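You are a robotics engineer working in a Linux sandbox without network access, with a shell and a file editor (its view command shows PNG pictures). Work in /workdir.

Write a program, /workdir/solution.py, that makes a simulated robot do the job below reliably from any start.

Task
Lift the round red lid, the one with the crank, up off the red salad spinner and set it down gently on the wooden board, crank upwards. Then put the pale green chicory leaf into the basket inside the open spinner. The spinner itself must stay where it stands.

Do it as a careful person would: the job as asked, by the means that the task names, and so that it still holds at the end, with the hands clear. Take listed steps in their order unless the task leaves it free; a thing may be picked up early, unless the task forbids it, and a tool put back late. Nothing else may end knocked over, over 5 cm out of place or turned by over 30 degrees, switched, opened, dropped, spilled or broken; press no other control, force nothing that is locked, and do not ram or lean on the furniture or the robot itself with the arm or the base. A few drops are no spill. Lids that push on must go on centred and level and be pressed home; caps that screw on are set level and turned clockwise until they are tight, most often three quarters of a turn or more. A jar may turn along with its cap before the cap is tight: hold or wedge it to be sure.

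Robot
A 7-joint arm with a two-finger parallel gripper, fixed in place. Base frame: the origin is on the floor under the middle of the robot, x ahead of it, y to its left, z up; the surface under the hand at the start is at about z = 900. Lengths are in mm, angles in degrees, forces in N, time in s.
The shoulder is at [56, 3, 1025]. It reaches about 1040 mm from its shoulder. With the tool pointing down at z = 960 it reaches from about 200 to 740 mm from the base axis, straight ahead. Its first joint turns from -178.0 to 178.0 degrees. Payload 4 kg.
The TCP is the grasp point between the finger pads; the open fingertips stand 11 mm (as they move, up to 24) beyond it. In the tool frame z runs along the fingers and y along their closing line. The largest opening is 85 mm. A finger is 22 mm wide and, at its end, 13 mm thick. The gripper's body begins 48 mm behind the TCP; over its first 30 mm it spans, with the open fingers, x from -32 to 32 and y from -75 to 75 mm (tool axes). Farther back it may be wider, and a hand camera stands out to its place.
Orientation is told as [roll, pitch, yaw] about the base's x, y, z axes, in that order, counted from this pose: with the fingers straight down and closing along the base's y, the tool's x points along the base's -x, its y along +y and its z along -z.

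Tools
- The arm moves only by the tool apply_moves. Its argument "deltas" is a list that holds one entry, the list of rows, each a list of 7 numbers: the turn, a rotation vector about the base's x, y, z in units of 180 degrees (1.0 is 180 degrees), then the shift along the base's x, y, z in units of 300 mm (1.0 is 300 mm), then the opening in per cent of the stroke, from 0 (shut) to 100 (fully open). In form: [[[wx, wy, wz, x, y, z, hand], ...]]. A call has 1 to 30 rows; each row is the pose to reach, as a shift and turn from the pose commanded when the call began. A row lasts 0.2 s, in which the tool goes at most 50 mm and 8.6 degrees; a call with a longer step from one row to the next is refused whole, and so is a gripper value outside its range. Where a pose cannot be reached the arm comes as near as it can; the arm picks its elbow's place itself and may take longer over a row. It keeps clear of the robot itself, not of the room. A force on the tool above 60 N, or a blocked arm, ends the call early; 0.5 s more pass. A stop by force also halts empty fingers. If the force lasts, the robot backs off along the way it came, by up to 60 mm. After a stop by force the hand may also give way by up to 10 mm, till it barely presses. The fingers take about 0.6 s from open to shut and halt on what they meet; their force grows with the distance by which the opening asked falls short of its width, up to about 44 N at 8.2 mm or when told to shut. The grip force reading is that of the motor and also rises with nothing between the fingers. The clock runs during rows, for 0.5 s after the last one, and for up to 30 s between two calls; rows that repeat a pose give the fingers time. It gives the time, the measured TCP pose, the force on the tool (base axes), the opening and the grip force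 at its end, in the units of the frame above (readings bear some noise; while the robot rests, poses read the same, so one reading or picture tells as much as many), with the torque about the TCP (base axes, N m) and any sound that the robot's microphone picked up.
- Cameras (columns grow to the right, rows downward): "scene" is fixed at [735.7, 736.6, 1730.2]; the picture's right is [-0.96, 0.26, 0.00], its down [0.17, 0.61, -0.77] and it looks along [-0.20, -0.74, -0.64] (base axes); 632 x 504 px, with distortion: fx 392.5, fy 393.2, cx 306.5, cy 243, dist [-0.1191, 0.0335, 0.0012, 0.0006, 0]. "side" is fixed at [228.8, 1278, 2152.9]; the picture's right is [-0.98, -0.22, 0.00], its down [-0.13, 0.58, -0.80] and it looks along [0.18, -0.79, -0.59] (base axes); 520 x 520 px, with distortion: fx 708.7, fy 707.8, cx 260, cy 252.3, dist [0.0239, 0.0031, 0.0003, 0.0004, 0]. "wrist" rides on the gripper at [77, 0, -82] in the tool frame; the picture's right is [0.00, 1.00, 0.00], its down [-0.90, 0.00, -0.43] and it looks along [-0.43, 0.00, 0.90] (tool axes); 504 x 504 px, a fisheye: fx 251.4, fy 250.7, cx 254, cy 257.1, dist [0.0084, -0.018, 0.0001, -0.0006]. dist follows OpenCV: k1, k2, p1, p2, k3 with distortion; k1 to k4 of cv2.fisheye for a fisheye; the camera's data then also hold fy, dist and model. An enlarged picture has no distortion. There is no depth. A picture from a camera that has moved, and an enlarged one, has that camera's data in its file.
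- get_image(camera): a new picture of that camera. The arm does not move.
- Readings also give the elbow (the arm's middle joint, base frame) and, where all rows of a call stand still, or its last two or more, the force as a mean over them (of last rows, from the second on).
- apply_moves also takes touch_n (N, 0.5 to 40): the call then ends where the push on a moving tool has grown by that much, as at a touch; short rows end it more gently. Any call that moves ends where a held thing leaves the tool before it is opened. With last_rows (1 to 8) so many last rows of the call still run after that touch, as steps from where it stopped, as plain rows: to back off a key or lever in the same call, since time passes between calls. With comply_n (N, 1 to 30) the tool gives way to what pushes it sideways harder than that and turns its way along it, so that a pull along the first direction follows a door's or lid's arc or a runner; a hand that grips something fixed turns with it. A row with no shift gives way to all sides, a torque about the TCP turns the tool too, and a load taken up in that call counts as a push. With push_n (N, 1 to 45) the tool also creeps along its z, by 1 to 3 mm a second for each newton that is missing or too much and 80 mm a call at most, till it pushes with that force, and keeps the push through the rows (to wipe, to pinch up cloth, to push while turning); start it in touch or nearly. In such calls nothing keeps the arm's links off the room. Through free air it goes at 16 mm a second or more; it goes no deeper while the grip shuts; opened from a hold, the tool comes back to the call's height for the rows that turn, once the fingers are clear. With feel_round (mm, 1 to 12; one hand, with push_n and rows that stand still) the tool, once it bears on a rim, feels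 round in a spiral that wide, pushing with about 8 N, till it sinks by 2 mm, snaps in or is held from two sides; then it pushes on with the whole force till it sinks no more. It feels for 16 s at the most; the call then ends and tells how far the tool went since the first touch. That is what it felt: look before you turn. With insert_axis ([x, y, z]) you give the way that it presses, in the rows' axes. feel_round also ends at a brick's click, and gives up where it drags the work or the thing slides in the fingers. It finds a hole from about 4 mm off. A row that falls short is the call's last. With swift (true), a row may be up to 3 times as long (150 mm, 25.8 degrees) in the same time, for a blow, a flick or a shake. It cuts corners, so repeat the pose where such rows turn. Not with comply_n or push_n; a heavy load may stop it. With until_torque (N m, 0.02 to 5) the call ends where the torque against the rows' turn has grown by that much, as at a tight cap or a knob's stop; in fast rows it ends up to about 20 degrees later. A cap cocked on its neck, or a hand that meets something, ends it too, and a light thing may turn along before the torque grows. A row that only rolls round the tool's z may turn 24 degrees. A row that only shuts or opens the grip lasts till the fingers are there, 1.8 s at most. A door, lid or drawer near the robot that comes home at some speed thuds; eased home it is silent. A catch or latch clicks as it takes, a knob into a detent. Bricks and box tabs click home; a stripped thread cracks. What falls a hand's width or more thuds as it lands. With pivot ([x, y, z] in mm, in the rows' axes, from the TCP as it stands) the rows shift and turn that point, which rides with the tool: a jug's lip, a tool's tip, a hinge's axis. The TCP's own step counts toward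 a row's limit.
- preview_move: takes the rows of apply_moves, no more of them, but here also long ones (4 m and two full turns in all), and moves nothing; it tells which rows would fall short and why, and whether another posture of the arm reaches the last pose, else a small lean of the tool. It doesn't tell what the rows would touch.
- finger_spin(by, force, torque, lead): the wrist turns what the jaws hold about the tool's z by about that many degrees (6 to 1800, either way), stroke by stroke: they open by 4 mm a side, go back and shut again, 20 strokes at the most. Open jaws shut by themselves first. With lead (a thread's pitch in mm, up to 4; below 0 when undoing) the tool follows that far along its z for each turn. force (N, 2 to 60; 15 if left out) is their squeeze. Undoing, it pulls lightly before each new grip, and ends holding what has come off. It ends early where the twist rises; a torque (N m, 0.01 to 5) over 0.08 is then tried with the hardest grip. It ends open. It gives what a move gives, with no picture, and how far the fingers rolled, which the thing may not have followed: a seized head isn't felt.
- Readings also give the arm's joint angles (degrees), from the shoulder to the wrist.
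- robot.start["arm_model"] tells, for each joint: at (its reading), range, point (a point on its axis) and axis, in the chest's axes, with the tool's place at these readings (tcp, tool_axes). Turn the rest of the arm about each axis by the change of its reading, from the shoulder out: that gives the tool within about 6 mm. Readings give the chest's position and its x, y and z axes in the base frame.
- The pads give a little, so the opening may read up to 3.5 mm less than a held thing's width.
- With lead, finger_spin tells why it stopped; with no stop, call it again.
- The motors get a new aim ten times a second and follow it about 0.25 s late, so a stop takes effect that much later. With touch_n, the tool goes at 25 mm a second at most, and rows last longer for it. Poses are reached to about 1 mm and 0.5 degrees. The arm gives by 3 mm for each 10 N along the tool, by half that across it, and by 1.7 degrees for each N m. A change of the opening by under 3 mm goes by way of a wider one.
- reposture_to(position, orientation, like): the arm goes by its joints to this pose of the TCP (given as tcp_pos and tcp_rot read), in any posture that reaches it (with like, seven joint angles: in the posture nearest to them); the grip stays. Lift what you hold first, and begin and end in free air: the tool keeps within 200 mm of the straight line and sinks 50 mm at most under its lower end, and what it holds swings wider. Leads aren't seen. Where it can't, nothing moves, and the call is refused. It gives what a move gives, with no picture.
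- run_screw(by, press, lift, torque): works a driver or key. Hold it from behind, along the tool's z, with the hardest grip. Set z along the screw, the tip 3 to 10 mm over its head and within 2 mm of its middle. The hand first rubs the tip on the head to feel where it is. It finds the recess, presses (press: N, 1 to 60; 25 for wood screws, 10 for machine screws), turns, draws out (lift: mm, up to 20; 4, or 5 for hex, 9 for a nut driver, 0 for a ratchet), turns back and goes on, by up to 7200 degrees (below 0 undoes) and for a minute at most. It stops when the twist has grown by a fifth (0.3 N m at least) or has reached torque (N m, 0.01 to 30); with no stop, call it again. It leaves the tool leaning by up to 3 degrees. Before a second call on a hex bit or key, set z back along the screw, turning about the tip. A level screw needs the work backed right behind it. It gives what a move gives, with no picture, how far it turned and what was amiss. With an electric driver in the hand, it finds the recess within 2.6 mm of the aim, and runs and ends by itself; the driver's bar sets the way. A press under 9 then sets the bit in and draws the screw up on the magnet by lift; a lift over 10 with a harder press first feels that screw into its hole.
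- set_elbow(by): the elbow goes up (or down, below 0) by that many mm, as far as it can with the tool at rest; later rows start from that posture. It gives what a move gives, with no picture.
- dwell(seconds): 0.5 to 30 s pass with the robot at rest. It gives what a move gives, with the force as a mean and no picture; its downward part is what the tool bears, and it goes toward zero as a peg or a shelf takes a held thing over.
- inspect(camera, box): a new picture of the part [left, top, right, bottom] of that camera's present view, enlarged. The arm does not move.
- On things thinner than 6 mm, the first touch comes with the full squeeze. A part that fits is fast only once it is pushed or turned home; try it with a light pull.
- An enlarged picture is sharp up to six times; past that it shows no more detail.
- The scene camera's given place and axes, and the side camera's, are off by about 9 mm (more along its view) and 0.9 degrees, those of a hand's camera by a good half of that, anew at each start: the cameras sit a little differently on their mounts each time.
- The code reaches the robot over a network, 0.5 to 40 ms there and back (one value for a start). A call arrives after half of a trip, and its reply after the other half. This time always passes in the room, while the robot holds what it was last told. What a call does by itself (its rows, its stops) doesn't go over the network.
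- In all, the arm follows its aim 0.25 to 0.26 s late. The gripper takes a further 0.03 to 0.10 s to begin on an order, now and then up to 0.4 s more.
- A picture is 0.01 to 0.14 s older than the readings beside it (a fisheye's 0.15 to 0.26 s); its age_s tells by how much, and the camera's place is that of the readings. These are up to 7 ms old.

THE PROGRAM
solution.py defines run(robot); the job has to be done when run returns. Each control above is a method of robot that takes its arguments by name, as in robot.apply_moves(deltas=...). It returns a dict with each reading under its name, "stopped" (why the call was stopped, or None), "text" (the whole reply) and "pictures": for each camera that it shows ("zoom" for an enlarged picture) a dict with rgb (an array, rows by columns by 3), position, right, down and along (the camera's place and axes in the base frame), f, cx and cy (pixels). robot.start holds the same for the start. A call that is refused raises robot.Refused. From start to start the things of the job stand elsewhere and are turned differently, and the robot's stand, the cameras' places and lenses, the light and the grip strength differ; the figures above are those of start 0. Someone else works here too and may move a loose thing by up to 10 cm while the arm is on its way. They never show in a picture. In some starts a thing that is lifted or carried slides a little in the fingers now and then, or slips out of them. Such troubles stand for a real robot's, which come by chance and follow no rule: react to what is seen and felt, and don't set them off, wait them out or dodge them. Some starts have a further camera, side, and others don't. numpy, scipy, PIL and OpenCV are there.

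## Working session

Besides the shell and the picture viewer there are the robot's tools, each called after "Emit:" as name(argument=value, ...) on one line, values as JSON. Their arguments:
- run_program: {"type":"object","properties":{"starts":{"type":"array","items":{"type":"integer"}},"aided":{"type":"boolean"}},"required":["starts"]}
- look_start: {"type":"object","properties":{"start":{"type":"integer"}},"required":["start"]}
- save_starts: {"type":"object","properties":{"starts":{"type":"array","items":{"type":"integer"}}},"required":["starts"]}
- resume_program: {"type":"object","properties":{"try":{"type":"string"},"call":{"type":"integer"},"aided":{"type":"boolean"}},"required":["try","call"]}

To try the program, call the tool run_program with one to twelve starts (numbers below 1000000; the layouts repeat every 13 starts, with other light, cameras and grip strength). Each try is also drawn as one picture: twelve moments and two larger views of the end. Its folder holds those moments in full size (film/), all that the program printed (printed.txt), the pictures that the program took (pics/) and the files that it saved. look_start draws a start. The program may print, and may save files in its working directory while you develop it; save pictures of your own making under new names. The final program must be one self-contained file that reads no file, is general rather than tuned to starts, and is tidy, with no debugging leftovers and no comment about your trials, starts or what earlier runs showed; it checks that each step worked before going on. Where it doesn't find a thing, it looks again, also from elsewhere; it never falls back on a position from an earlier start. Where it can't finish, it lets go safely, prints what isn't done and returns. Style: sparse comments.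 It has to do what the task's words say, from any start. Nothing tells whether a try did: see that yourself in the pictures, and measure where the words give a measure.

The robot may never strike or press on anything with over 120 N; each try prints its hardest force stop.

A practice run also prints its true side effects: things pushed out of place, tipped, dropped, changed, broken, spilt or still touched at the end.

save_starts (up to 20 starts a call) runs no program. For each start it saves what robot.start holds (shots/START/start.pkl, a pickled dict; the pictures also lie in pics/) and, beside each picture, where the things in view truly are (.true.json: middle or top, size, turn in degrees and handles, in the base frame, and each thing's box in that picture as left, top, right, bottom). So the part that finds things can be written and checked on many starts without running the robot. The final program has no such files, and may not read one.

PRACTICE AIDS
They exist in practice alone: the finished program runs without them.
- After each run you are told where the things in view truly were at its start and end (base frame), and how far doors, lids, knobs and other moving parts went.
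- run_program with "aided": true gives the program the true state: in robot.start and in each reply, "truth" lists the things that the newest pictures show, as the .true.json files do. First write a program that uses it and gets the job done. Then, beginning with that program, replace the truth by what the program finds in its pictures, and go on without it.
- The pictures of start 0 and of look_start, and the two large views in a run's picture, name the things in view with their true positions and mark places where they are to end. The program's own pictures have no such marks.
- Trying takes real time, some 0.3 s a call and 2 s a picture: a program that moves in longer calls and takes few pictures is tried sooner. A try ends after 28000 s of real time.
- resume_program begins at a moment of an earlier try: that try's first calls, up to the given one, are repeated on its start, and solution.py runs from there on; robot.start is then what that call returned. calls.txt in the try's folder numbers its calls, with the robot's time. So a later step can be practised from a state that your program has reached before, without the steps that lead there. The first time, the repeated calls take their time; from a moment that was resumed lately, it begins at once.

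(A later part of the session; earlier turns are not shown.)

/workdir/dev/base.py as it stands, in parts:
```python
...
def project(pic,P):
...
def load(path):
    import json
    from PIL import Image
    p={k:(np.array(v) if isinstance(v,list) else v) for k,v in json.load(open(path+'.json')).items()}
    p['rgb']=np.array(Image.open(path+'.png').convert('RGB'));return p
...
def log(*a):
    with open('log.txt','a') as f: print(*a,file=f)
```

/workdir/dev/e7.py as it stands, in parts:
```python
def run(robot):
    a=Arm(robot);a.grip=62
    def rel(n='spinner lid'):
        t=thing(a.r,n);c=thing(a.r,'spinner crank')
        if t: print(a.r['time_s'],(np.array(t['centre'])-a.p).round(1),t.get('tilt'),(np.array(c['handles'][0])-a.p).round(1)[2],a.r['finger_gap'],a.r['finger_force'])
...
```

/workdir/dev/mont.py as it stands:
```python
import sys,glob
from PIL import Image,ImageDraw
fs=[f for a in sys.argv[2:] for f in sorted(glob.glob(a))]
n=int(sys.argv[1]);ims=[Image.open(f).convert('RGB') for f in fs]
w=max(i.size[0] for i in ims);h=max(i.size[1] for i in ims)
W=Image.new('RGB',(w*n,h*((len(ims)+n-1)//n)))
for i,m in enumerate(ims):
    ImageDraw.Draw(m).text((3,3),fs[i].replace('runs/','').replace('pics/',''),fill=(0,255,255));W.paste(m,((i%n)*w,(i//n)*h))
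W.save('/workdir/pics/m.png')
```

View /workdir/pics/m.png

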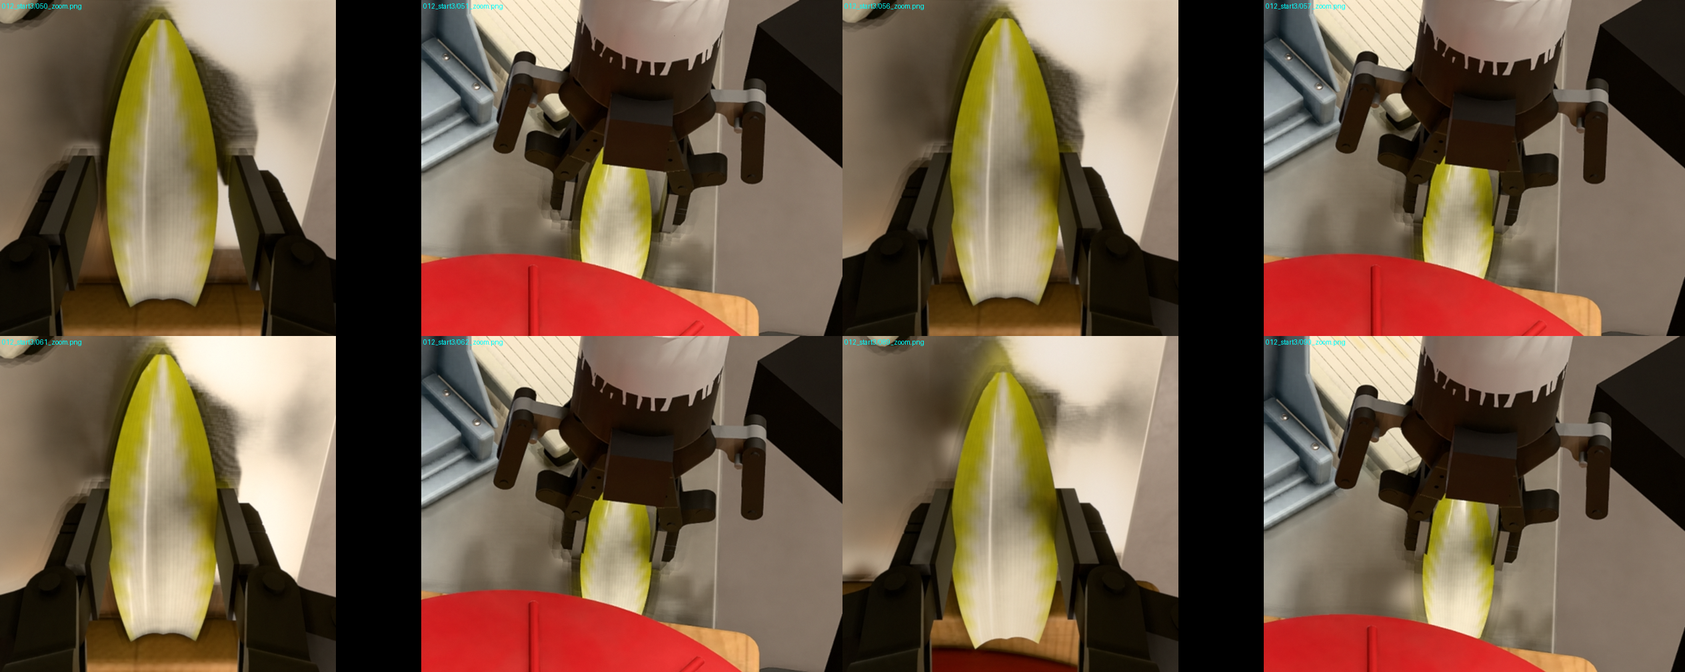

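```bash
cd /workdir/dev; cat > c.py <<'E'
from base import *
import json,glob
def hsv(pic):
    im=pic['rgb'].astype(np.float32)
    hi,lo=im.max(2),im.min(2)
    grey=(hi>60)&(hi<245)&(hi-lo<.4*hi)
    g=np.median(im[grey]/im[grey].mean(1,keepdims=True),axis=0)
    return cv2.cvtColor((im/g/255).astype(np.float32),cv2.COLOR_RGB2HSV),g
for s in range(0,20):
    T={}
    for f in glob.glob(f'../shots/{s}/pics/*.true.json'):
        for t in json.load(open(f))['things']: T[t['name']]=t
    o=f'{s:2d}'
    for c in ('scene','wrist'):
        p=load(f'../shots/{s}/pics/000_{c}');H,g=hsv(p)
        def at(P):
            u,v=project(p,P)[0].round().astype(int);return np.median(H[max(v-3,0):v+4,max(u-3,0):u+4].reshape(-1,3),axis=0)
        b=at(np.array(T['board']['top'])+([0,0,0] if c=='scene' else [-70,-130,0]))
        tl=[t for t in json.load(open(f'../shots/{s}/pics/000_{c}.true.json'))['things'] if t['name']=='chicory leaf']
        o+=f' | {c} g{g.round(2)} board {b[0]:.0f} {b[1]:.2f} {b[2]:.2f}'
        if tl and 'box' in tl[0]:
            l,t,r,bb=tl[0]['box'];x=H[t:bb,l:r].reshape(-1,3);x=x[(x[:,0]>47)&(x[:,0]<90)&(x[:,1]>.25)]
            if len(x):o+=f' leaf n{len(x)} h{np.percentile(x[:,0],[10,50,90]).round()} s{np.percentile(x[:,1],90):.2f}'
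    print(o)
E
python3 c.py; cd ..; python3 dev/mont.py 7 'shots/?/pics/000_wrist.png' 'shots/1[0-3]/pics/000_wrist.png';python3 -c "
from PIL import Image
i=Image.open('pics/m.png');i.resize((i.size[0]//2,i.size[1]//2),Image.LANCZOS).save('pics/m.png')"
```

```text
 0 | scene g[1.08 0.99 0.93] board 36 0.34 0.83 leaf n225 h[59. 66. 71.] s0.59 | wrist g[1.12 0.99 0.9 ] board 35 0.40 0.82 leaf n732 h[63. 65. 70.] s0.68
 1 | scene g[1.02 1.01 0.98] board 35 0.31 0.89 leaf n159 h[65. 67. 70.] s0.47 | wrist g[1.07 1.   0.94] board 37 0.33 0.94 leaf n605 h[65. 69. 73.] s0.59
 2 | scene g[1.11 1.01 0.89] board 34 0.31 0.89 leaf n172 h[62. 69. 77.] s0.49 | wrist g[1.1  1.02 0.89] board 33 0.36 0.83 leaf n456 h[65. 67. 70.] s0.48
 3 | scene g[1.12 1.   0.88] board 36 0.31 0.82 leaf n212 h[61. 66. 72.] s0.60 | wrist g[1.13 1.01 0.87] board 34 0.42 0.66 leaf n739 h[62. 65. 70.] s0.61
 4 | scene g[1.1  0.99 0.91] board 35 0.30 0.84 leaf n178 h[64. 67. 72.] s0.57 | wrist g[1.07 1.01 0.93] board 33 0.36 0.82 leaf n681 h[63. 66. 70.] s0.64
 5 | scene g[1.06 1.01 0.93] board 34 0.33 0.82 leaf n242 h[64. 68. 72.] s0.52 | wrist g[1.03 1.02 0.96] board 34 0.38 0.94 leaf n580 h[62. 64. 66.] s0.58
 6 | scene g[1.12 0.98 0.9 ] board 34 0.32 0.82 leaf n177 h[63. 67. 71.] s0.50 | wrist g[1.02 1.01 0.98] board 36 0.34 0.98 leaf n538 h[62. 63. 64.] s0.57
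 7 | scene g[1.05 1.   0.96] board 35 0.31 0.80 leaf n182 h[65. 67. 71.] s0.52 | wrist g[1.08 1.   0.93] board 34 0.37 0.89 leaf n634 h[65. 67. 71.] s0.55
 8 | scene g[1.09 1.   0.92] board 35 0.32 0.81 leaf n189 h[66. 68. 72.] s0.51 | wrist g[1.07 0.99 0.95] board 34 0.38 0.76 leaf n661 h[64. 67. 70.] s0.62
 9 | scene g[1.14 1.01 0.85] board 36 0.34 0.73 leaf n271 h[63. 70. 75.] s0.52 | wrist g[1.1  1.02 0.88] board 34 0.39 0.65 leaf n645 h[64. 67. 70.] s0.62
10 | scene g[1.09 1.02 0.89] board 34 0.30 0.91 leaf n144 h[65. 70. 74.] s0.47 | wrist g[1.09 1.02 0.89] board 34 0.37 0.78 leaf n647 h[63. 66. 69.] s0.63
11 | scene g[1.07 1.01 0.93] board 35 0.32 0.84 leaf n175 h[64. 68. 72.] s0.49 | wrist g[1.07 1.01 0.93] board 70 0.23 0.97 leaf n287 h[57. 71. 73.] s0.42
12 | scene g[0.99 1.01 1.  ] board 34 0.33 0.84 leaf n154 h[67. 68. 73.] s0.43 | wrist g[1.03 1.01 0.97] board 33 0.38 0.91 leaf n620 h[64. 65. 67.] s0.56
13 | scene g[1.14 1.   0.86] board 43 0.25 0.87 leaf n158 h[63. 74. 84.] s0.44 | wrist g[1.12 1.   0.89] board 34 0.39 0.87 leaf n663 h[64. 66. 71.] s0.57
14 | scene g[1.13 1.01 0.87] board 35 0.32 0.82 leaf n201 h[61. 67. 73.] s0.53 | wrist g[1.12 1.02 0.88] board 33 0.34 0.85 leaf n603 h[64. 67. 72.] s0.63
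15 | scene g[1.06 0.99 0.95] board 35 0.32 0.78 leaf n75 h[66. 70. 72.] s0.34 | wrist g[1.05 0.99 0.97] board 33 0.36 0.88 leaf n581 h[65. 66. 68.] s0.52
16 | scene g[1.05 0.99 0.97] board 34 0.30 0.90 leaf n143 h[64. 67. 70.] s0.55 | wrist g[1.01 0.99 1.  ] board 34 0.37 0.87 leaf n675 h[64. 65. 68.] s0.55
17 | scene g[1.04 1.01 0.96] board 34 0.32 0.85 leaf n193 h[65. 67. 71.] s0.54 | wrist g[1.1  1.01 0.9 ] board 35 0.36 0.90 leaf n669 h[65. 70. 77.] s0.62
18 | scene g[1.05 1.01 0.94] board 35 0.31 0.81 leaf n189 h[65. 67. 72.] s0.49 | wrist g[1.07 1.01 0.93] board 34 0.37 0.91 leaf n607 h[64. 67. 70.] s0.57
19 | scene g[1.04 1.01 0.96] board 34 0.33 0.82 leaf n211 h[65. 68. 71.] s0.48 | wrist g[1.06 1.01 0.94] board 34 0.38 0.82 leaf n706 h[64. 66. 69.] s0.62
```

View /workdir/pics/m.png

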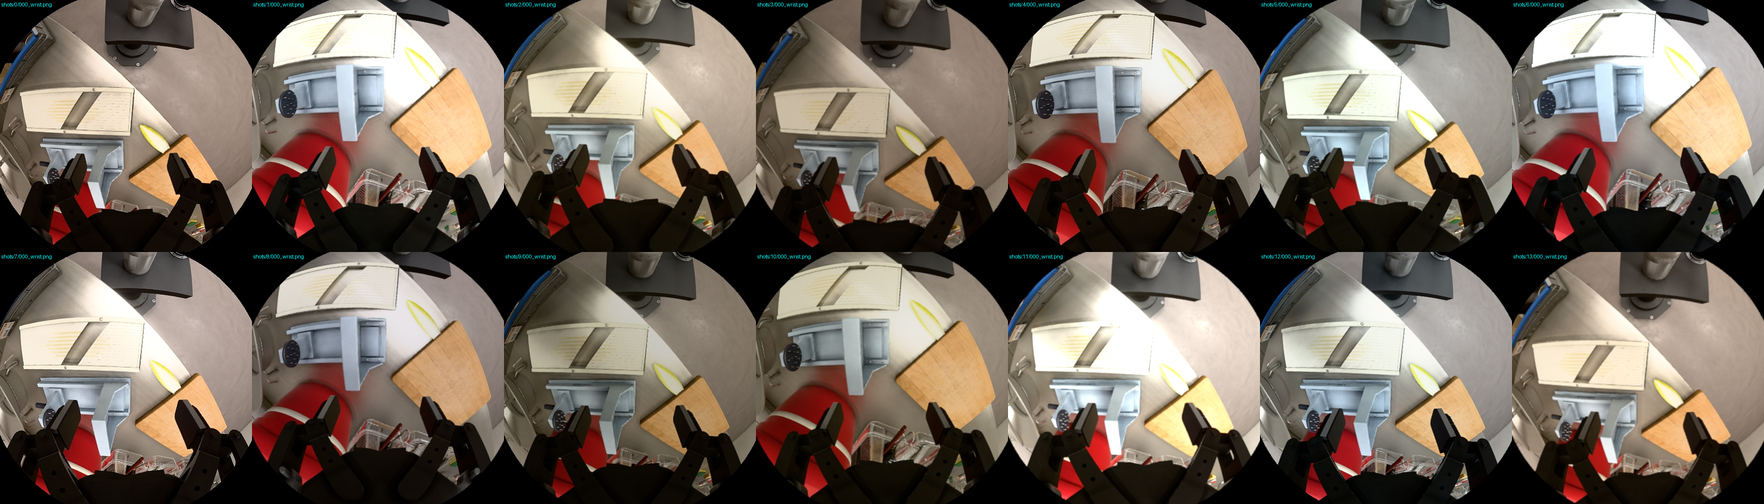

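```bash
cd /workdir/dev; cat > vis.py <<'E'
"""Set the salad spinner's lid down on the board, then lay the chicory leaf in the basket."""
from dataclasses import dataclass

import cv2
import numpy as np
from scipy.optimize import least_squares
from scipy.spatial.transform import Rotation

UP = np.array([0.0, 0.0, 1.0])
COUNTER = 900.0

# Shapes in mm. Round things are (radius, height) pairs; the lid's origin is the top of its disc.
LID = [(160, -82), (163, -74), (163, -52), (156, -41), (50, -9)]
DISC = [(50, -9), (49, -3), (46, 0)]
TUB = [(112, 0), (146, 262)]
LID_DEPTH = 82
DISC_ON_TUB = 322
TUB_HEIGHT = 262
BASKET_FLOOR = 26
BOARD = (360, 250, 22)
LEAF = (115, 40, 12)


def unit(v):
    return v / np.linalg.norm(v, axis=-1, keepdims=True)


def wrap(angle):
    return (angle + 180) % 360 - 180


def toward(heading):
    return np.array([np.cos(np.radians(heading)), np.sin(np.radians(heading)), 0.0])


def heading_of(v):
    return float(np.degrees(np.arctan2(v[1], v[0])))


def at_height(p, z):
    return np.array([p[0], p[1], z], float)


def apart(a, b):
    return float(np.hypot(a[0] - b[0], a[1] - b[1]))


def leaning(axis):
    """The least rotation that takes straight up to this axis."""
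    return Rotation.align_vectors([axis], [UP])[0].as_matrix()


@dataclass
class Sighting:
    centre: np.ndarray
    heading: float = 0.0
    axis: np.ndarray = None
    score: float = 0.0


class View:
    """A picture with its camera's geometry and white-balanced colours."""

    def __init__(self, pic, shift=0.0):
        self.rgb = np.asarray(pic["rgb"], np.float32)
        self.place = np.asarray(pic["position"], float) + shift
        self.axes = np.array([pic["right"], pic["down"], pic["along"]], float)
        self.focal = np.array([pic["f"], pic.get("fy", pic["f"])])
        self.middle = np.array([pic["cx"], pic["cy"]])
        self.fisheye = pic.get("model") == "fisheye"
        self.dist = np.asarray(pic.get("dist", np.zeros(5)), float)
        high, low = self.rgb.max(2), self.rgb.min(2)
        greys = self.rgb[(high > 60) & (high < 245) & (high - low < 0.4 * high)]
        cast = np.ones(3, np.float32)
        if len(greys) > 500:
            cast = np.median(greys / greys.mean(1, keepdims=True), axis=0)
        hsv = cv2.cvtColor(self.rgb / cast / 255, cv2.COLOR_RGB2HSV)
        self.hue, self.sat, self.value = cv2.split(hsv)
        self.clipped = self.rgb[..., 0] > 246
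        self.red = (np.abs(wrap(self.hue + 4)) < 15) & (self.sat > 0.5) & (self.value > 0.12)

    def fisheye_gain(self, angle):
        return 1 + sum(k * angle ** (2 * i + 2) for i, k in enumerate(self.dist))

    def rays(self, pixels):
        xy = (np.asarray(pixels, float).reshape(-1, 2) - self.middle) / self.focal
        if not self.fisheye:
            xy = cv2.undistortPoints(xy[:, None], np.eye(3), self.dist)[:, 0]
            return unit(np.c_[xy, np.ones(len(xy))]) @ self.axes
        radius = np.hypot(*xy.T) + 1e-9
        angle = radius
        for _ in range(6):
            angle = radius / self.fisheye_gain(angle)
        return np.c_[xy * (np.sin(angle) / radius)[:, None], np.cos(angle)] @ self.axes

    def pixels(self, points):
        c = (np.asarray(points, float).reshape(-1, 3) - self.place) @ self.axes.T
        if self.fisheye:
            off = np.hypot(c[:, 0], c[:, 1]) + 1e-9
            angle = np.arctan2(off, c[:, 2])
            xy = c[:, :2] * (angle * self.fisheye_gain(angle) / off)[:, None]
        else:
            xy = cv2.projectPoints(c, np.zeros(3), np.zeros(3), np.eye(3), self.dist)[0][:, 0]
        return xy * self.focal + self.middle

    def on_level(self, pixels, z):
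        d = self.rays(pixels)
        return self.place + d * ((z - self.place[2]) / np.minimum(d[:, 2], -0.02))[:, None]

    def sample(self, image, points):
        uv = self.pixels(points).astype(np.float32).reshape(*points.shape[:-1], 2)
        return cv2.remap(image.astype(np.float32), uv[..., 0], uv[..., 1], cv2.INTER_LINEAR)


def grown(mask, by):
    return cv2.dilate(mask.astype(np.uint8), np.ones((2 * by + 1,) * 2, np.uint8)) > 0


def cleaned(mask):
    return cv2.morphologyEx(mask.astype(np.uint8), cv2.MORPH_OPEN, np.ones((3, 3), np.uint8)) > 0


def blobs(mask, least, most=8):
    """The largest connected parts of a mask."""
    _, labels, stats, _ = cv2.connectedComponentsWithStats(mask.astype(np.uint8))
    area = stats[1:, cv2.CC_STAT_AREA]
    return [labels == i + 1 for i in np.argsort(-area)[:most] if area[i] >= least]


def pixels_of(mask):
    return np.argwhere(mask)[:, ::-1]


def outline(mask, keep=None, most=300):
    contours, _ = cv2.findContours(mask.astype(np.uint8), cv2.RETR_EXTERNAL, cv2.CHAIN_APPROX_NONE)
    points = np.vstack(contours)[:, 0]
    if keep is not None:
        points = points[keep[points[:, 1], points[:, 0]]]
    return points[:: len(points) // most + 1]


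def lathe(profile):
    turn = np.linspace(0, 2 * np.pi, 48, endpoint=False)
    return np.vstack([np.c_[r * np.cos(turn), r * np.sin(turn), np.full(48, z)] for r, z in profile])


class Edge:
    """Outline pixels, to be compared with the silhouette of a convex body."""

    def __init__(self, view, pixels):
        rays = view.rays(pixels)
        self.view = view
        self.frame = leaning(unit(rays.mean(0)))
        self.seen = self.flatten(rays)

    def flatten(self, rays):
        c = rays @ self.frame
        return self.view.focal[0] * c[:, :2] / np.maximum(c[:, 2:], 0.05)

    def silhouette(self, body):
        flat = self.flatten(unit(body - self.view.place))
        return flat[cv2.convexHull(flat.astype(np.float32), returnPoints=False)[:, 0]]

    def misfit(self, body):
        """How far each pixel lies outside the silhouette."""
        hull = self.silhouette(body)
        side = np.roll(hull, -1, 0) - hull
        out = np.c_[side[:, 1], -side[:, 0]] / (np.hypot(*side.T)[:, None] + 1e-9)
        return (self.seen @ out.T - (hull * out).sum(1)).max(1)

    def coverage(self, body, slack=2.5):
        """The share of the silhouette's round along which pixels lie on it."""
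        close = self.seen[np.abs(self.misfit(body)) < slack] - self.silhouette(body).mean(0)
        return len(set(np.degrees(np.arctan2(*close.T)) // 10)) / 36


def fitted(misfit, start):
    for scale in (8, 1.2):
        start = least_squares(misfit, start, loss="cauchy", f_scale=scale, max_nfev=25).x
    return start


def find_red_tub(view):
    """Roughly where the closed spinner's lid is, from afar."""
    parts = blobs(grown(cleaned(view.red), 3), 1500, 1)
    if not parts:
        return None
    middle = view.on_level(pixels_of(parts[0] & view.red).mean(0), COUNTER + 0.65 * DISC_ON_TUB)[0]
    return Sighting(at_height(middle, COUNTER + DISC_ON_TUB))


def find_lid(view):
    """The lid's pose from its white disc and red outline; the heading is the crank's."""
    red = cleaned(view.red)
    white = cleaned((view.sat < 0.3) & (view.value > 0.33))
    lid_shape, disc_shape = lathe(LID), lathe(DISC)
    best = None
    for part in blobs(red, 2000, 2):
        within = np.zeros(red.shape, np.uint8)
        cv2.fillConvexPoly(within, cv2.convexHull(outline(part)), 1)
        for disc in blobs(white & (within > 0), 120, 4):
            ring = outline(disc, grown(part, 2))
            rim = outline(part, ~grown(view.value < 0.12, 2) & ~grown(disc, 3))
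            if min(len(ring), len(rim)) < 30:
                continue
            ring, rim = Edge(view, ring), Edge(view, rim)

            def posed(shape, x):
                return shape @ Rotation.from_rotvec([x[3] / 160, x[4] / 160, 0]).as_matrix().T + x[:3]

            def misfit(x):
                return np.r_[ring.misfit(posed(disc_shape, x)) + 0.5,
                             rim.misfit(posed(lid_shape, x)) + 0.5]

            span = max(cv2.minAreaRect(ring.seen.astype(np.float32))[1])
            guess = view.place + view.rays(pixels_of(disc).mean(0))[0] * view.focal[0] * 98 / span
            x = fitted(misfit, np.r_[guess, 0, 0])
            covers = ring.coverage(posed(disc_shape, x)), rim.coverage(posed(lid_shape, x))
            if min(covers) > 0.3 and (best is None or sum(covers) > best.score):
                best = Sighting(x[:3], 0.0, posed(UP, x) - x[:3], sum(covers))
    if best is None or best.score < 0.9:
        return None
    headings = np.arange(360)
    spokes = np.array([np.outer(np.arange(30, 105, 5), toward(h)) + 20 * UP for h in headings])
    black = (view.value < 0.42) & ~view.red & (view.sat < 0.5)
    dark = view.sample(black, spokes @ leaning(best.axis).T + best.centre).mean(1)
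    dark = np.convolve(np.tile(dark, 3), np.hanning(25) / 12, "same")[360:720]
    if dark.max() < 0.6:
        return None
    best.heading = wrap(float(dark.argmax()))
    return best


def find_open_tub(view, near):
    """The middle of the open spinner's foot, found within a hand's width of near."""
    red = cleaned(view.red)
    if red.sum() < 1500:
        return None
    shape = lathe(TUB)
    edge = Edge(view, outline(red, ~grown(view.value < 0.1, 2), 500))
    best = None
    for shift in [np.zeros(3)] + [70 * toward(h) for h in range(0, 360, 90)]:
        x = fitted(lambda x: edge.misfit(shape + [*x, near[2]]) + 0.5, (near + shift)[:2])
        centre = at_height(x, near[2])
        score = edge.coverage(shape + centre, 4)
        if score > 0.45 and apart(centre, near) < 130 and (best is None or score > best.score + 0.05):
            best = Sighting(centre, score=score)
    return best


def find_board(view, counter, last=None):
    """The middle of the board's top and its long way; parts of it may be hidden."""
    warm = (view.hue > 22) & ((view.hue < 48) | view.clipped & (view.hue < 78))
    parts = blobs(cleaned(warm & (view.sat > 0.19) & (view.value > 0.25)), 800, 1)
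    if not parts:
        return None
    length, width, thick = BOARD
    top = counter + thick
    corners = [(length / 2, width / 2 - 8), (length / 2 - 8, width / 2)]
    shape = np.array([(i * x, j * y, z) for x, y in corners
                      for i in (1, -1) for j in (1, -1) for z in (0, -thick)])

    def posed(x):
        return shape @ Rotation.from_rotvec(UP * x[2] / 200).as_matrix().T + [x[0], x[1], top]

    pixels = outline(parts[0])
    edge = Edge(view, pixels)
    middle, _, angle = cv2.minAreaRect(view.on_level(pixels, top)[:, :2].astype(np.float32))
    starts = [] if last is None else [(last.centre, last.heading)]
    starts += [(middle, angle), (middle, angle + 90)]
    best = None
    for centre, heading in starts:
        x = fitted(lambda x: edge.misfit(posed(x)) + 0.5, [*centre[:2], np.radians(heading) * 200])
        score = edge.coverage(posed(x), 4)
        fits = (edge.misfit(posed(x)) > 10).mean() < 0.25
        if fits and score > 0.45 and (best is None or score > best.score + 0.08):
            best = Sighting(at_height(x, top), np.degrees(x[2] / 200), score=score)
    return best


def find_leaf(view, level, near=None, within=150):
    """The leaf's widest part and its long way, from its yellow-green edges."""
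    length, width, _ = LEAF
    green = (view.hue > 52) & (view.hue < 92) & (view.value > 0.15)
    best = None
    for least in (0.22, 0.3, 0.38, 0.46):
        mask = green & (view.sat > least)
        for part in blobs(grown(mask, 1), 60, 12):
            points = view.on_level(pixels_of(part & mask), level)[:, :2]
            if len(points) < 20 or near is not None and apart(points.mean(0), near) > within:
                continue
            hull = cv2.convexHull(points.astype(np.float32))
            m = cv2.moments(hull)
            if not 0.35 < m["m00"] / (length * width) < 1.6:
                continue
            heading = np.degrees(np.arctan2(2 * m["mu11"], m["mu20"] - m["mu02"]) / 2)
            frame = np.array([toward(heading)[:2], toward(heading + 90)[:2]])
            along, across = (hull[:, 0] @ frame.T).T
            error = np.hypot(np.log(np.ptp(along) / length), np.log(np.ptp(across) / width))
            score = 1 - error + 0.2 * least
            if error < 0.4 and (best is None or score > best.score):
                middle = widest(along, across) @ frame
                best = Sighting(at_height(middle, level), float(heading), score=score)
    return best


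def widest(along, across):
    """The middle of a convex polygon's widest stretch."""
    stations = np.linspace(along.min(), along.max(), 60)[1:-1, None]
    share = (stations - along) / (np.roll(along, -1) - along + 1e-9)
    cuts = np.where((share >= 0) & (share <= 1), across + share * (np.roll(across, -1) - across), np.nan)
    low, high = np.nanmin(cuts, 1), np.nanmax(cuts, 1)
    wide = high - low > 0.92 * (high - low).max()
    return np.array([stations[wide].mean(), (low + high)[wide].mean() / 2])
E
cat > tv.py <<'E'
from vis import *
from base import load
import json,glob,time,sys
def f(s,t): return 'none' if s is None else f"{(s.centre-t).round(0).astype(int)} h{wrap(s.heading):.0f} s{s.score:.2f}"+('' if s.axis is None else f" ax{np.degrees(s.axis[:2]).round(0)}")
if __name__=='__main__':
  for s in range(0,20):
    T={}
    for g in glob.glob(f'../shots/{s}/pics/*.true.json'):
        for t in json.load(open(g))['things']: T[t['name']]=t
    o=f'{s:2d}'
    for c in ('scene','side','wrist'):
        try:v=View(load(f'../shots/{s}/pics/000_{c}'))
        except FileNotFoundError:continue
        o+=' | '+('' if c=='wrist' else str((find_red_tub(v).centre-T['spinner lid']['centre'])[:2].round().astype(int)))+' B '+f(find_board(v,900),T['board']['top'])+' L '+f(find_leaf(v,912),T['chicory leaf']['centre'])
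    print(o.replace('  ',' '))
E
time python3 tv.py
cat > tl.py <<'E'
from tv import *
for n,t in [('003_start0/pics/004',(776,-299,1222)),('003_start0/pics/006',(776,-299,1222)),('003_start0/pics/008',(776,-299,1222)),('003_start0/pics/012',(776,-299,1222)),('008_start3/pics/004',(776,-299,1222)),('008_start3/pics/007',(776,-299,1222)),('008_start3/pics/010',(776,-299,1222)),('008_start3/pics/015',(776,-299,1222)),('008_start3/pics/032',(662,174,1004)),('008_start3/pics/035',(662,174,1004)),('008_start3/pics/060',(662,174,1004)),('008_start3/pics/080',(662,174,1004))]:
    v=View(load('../runs/'+n+'_wrist'));t0=time.time();s=find_lid(v);print(n,f(s,t),round(time.time()-t0,2),'tub',f(find_open_tub(v,np.array([770,-290,900.])),(776,-298,900)))
E
python3 tl.py
```

```text
 0 | [-6 69] B [ 1 -12  0] h45 s1.00 L [ 4 -12  5] h52 s0.91 | [-47 144] B [5 5 0] h45 s1.00 L [6 7 5] h50 s0.79 | B [4 5 0] h46 s0.81 L [10 8 5] h44 s0.96
 1 | [-16 84] B [ 1 15 0] h44 s1.00 L [ 4 26 5] h49 s0.90 | [12 17] B [1 4 0] h46 s1.00 L [7 6 5] h41 s0.91 | B [-1 -2 0] h45 s0.86 L [3 0 5] h48 s0.85
 2 | [ 2 87] B [11 13 0] h45 s1.00 L [12 15 5] h51 s0.88 | [-27 107] B [ 23 -20  0] h45 s1.00 L [-50 77  5] h57 s0.96 | B [-5 0 0] h45 s0.81 L [-1 4 5] h46 s0.79
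 3 | [12 39] B [14 5 0] h45 s1.00 L [29 18 5] h43 s0.91 | [-19 65] B [ 5 -6 0] h45 s1.00 L [ 3 -5 5] h52 s0.91 | B [16 11 0] h46 s0.86 L [21 10 5] h44 s0.92
 4 | [ 7 53] B [ 2 30 0] h45 s1.00 L [12 39 5] h45 s0.87 | [-12 88] B [6 6 0] h45 s1.00 L [11 11 5] h49 s0.84 | B [3 1 0] h45 s0.89 L [9 8 5] h47 s0.92
 5 | [-30 61] B [-12 -18  0] h45 s1.00 L [-18 -20  5] h52 s0.89 | [-15 131] B [6 5 0] h45 s1.00 L [ -209 -1043   5] h-69 s0.92 | B [ 0 -1 0] h46 s0.81 L [6 3 5] h48 s1.01
 6 | [20 55] B [8 1 0] h45 s1.00 L [20 8 5] h46 s0.87 | [-29 93] B [-12  0  0] h44 s1.00 L [-14  5  5] h52 s0.89 | B [-3 -4 0] h45 s0.89 L none
 7 | [12 58] B [ 7 -4 0] h45 s1.00 L [21 12 5] h47 s0.89 | [-52 143] B [-5 14 0] h45 s1.00 L [-14 14  5] h54 s1.00 | B [-4 9 0] h45 s0.72 L [ 1 10 5] h42 s0.98
 8 | [-2 37] B [-2 1 0] h45 s1.00 L [5 9 5] h46 s0.82 | [-25 99] B [ 7 -7 0] h45 s1.00 L [ 8 -1 5] h51 s0.89 | B [ 2 -2 0] h45 s0.78 L [4 4 5] h47 s0.82
 9 | [-66 133] B [ 0 -13  0] h45 s1.00 L [ -266 -1039   5] h-59 s0.68 | [25 27] B [21 7 0] h45 s1.00 L [27 10 5] h39 s0.91 | B [ 8 11 0] h46 s0.86 L [13 13 5] h45 s0.99
10 | [-28 124] B [-2 10 0] h46 s1.00 L [-18 -12  5] h66 s1.02 | [-12 69] B [-9 2 0] h45 s1.00 L [-6 6 5] h50 s0.89 | B [0 1 0] h45 s0.89 L [2 3 5] h49 s0.92
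11 | [ 3 41] B [ 8 -17  0] h45 s1.00 L [ 14 -13  5] h49 s0.91 | [-13 77] B [-9 7 0] h45 s1.00 L [-5 15 5] h52 s0.87 | B [6 1 0] h44 s0.83 L [1074 665  5] h21 s0.81
12 | [-27 91] B [ 1 -21  0] h45 s1.00 L [746 411  5] h58 s0.85 | [-18 111] B [2 5 0] h45 s1.00 L [1 8 5] h52 s0.89 | B [7 5 0] h45 s0.92 L [10 8 5] h47 s0.96
13 | [-81 166] B [-12 14  0] h45 s1.00 L [-123  87  5] h58 s0.79 | [10 25] B [6 2 0] h45 s1.00 L [15 9 5] h40 s0.91 | B [16 9 0] h45 s0.92 L [22 14 5] h44 s0.94
14 | [ 4 84] B [ 2 42 0] h44 s1.00 L [ 9 48 5] h49 s0.88 | [ -7 118] B [12 14 0] h45 s1.00 L [17 24 5] h53 s0.81 | B [ 5 -3 0] h45 s0.89 L [ 8 -1 5] h49 s0.84
15 | [-49 187] B [ 0 44 0] h44 s1.00 L [-4 46 5] h42 s0.73 | [-36 111] B [2 1 0] h44 s1.00 L [-4 6 5] h53 s0.84 | B [4 3 0] h45 s0.83 L [751 399  5] h55 s0.86
16 | [ 3 14] B [-4 3 0] h45 s1.00 L [ 8 12 5] h40 s0.88 | [-2 33] B [5 0 0] h45 s1.00 L [10 5 5] h46 s0.84 | B [6 4 0] h45 s0.89 L [10 3 5] h47 s0.94
17 | [17 65] B [12 9 0] h45 s1.00 L [26 24 5] h48 s0.86 | [-17 56] B [-4 -8 0] h45 s1.00 L [-7 -9 5] h56 s0.82 | B [-2 -6 0] h44 s0.86 L [0 1 5] h47 s0.85
18 | [ 4 40] B [13 6 0] h45 s1.00 L [15 13 5] h45 s0.80 | [-38 71] B [-6 18 0] h45 s1.00 L [ 1 26 5] h48 s0.92 | B [2 5 0] h45 s0.89 L [6 8 5] h48 s0.98
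19 | [-12 98] B [11 5 0] h45 s1.00 L [10 3 5] h52 s0.84 | [-16 125] B [10 8 0] h45 s1.00 L [12 16 5] h52 s0.83 | B [ 2 -6 0] h45 s0.86 L [6 1 5] h47 s0.92
real	0m17.014s
user	0m15.660s
sys	0m0.939s
Traceback (most recent call last):
  File "/workdir/dev/tl.py", line 3, in <module>
    v=View(load('../runs/'+n+'_wrist'));t0=time.time();s=find_lid(v);print(n,f(s,t),round(time.time()-t0,2),'tub',f(find_open_tub(v,np.array([770,-290,900.])),(776,-298,900)))
                                                         ~~~~~~~~^^^
  File "/workdir/dev/vis.py", line 200, in find_lid
    cv2.fillConvexPoly(within, cv2.convexHull(outline(part)), 1)
                               ~~~~~~~~~~~~~~^^^^^^^^^^^^^^^
cv2.error: OpenCV(4.12.0) /io/opencv/modules/imgproc/src/convhull.cpp:143: error: (-215:Assertion failed) total >= 0 && (depth == CV_32F || depth == CV_32S) in function 'convexHull'
```

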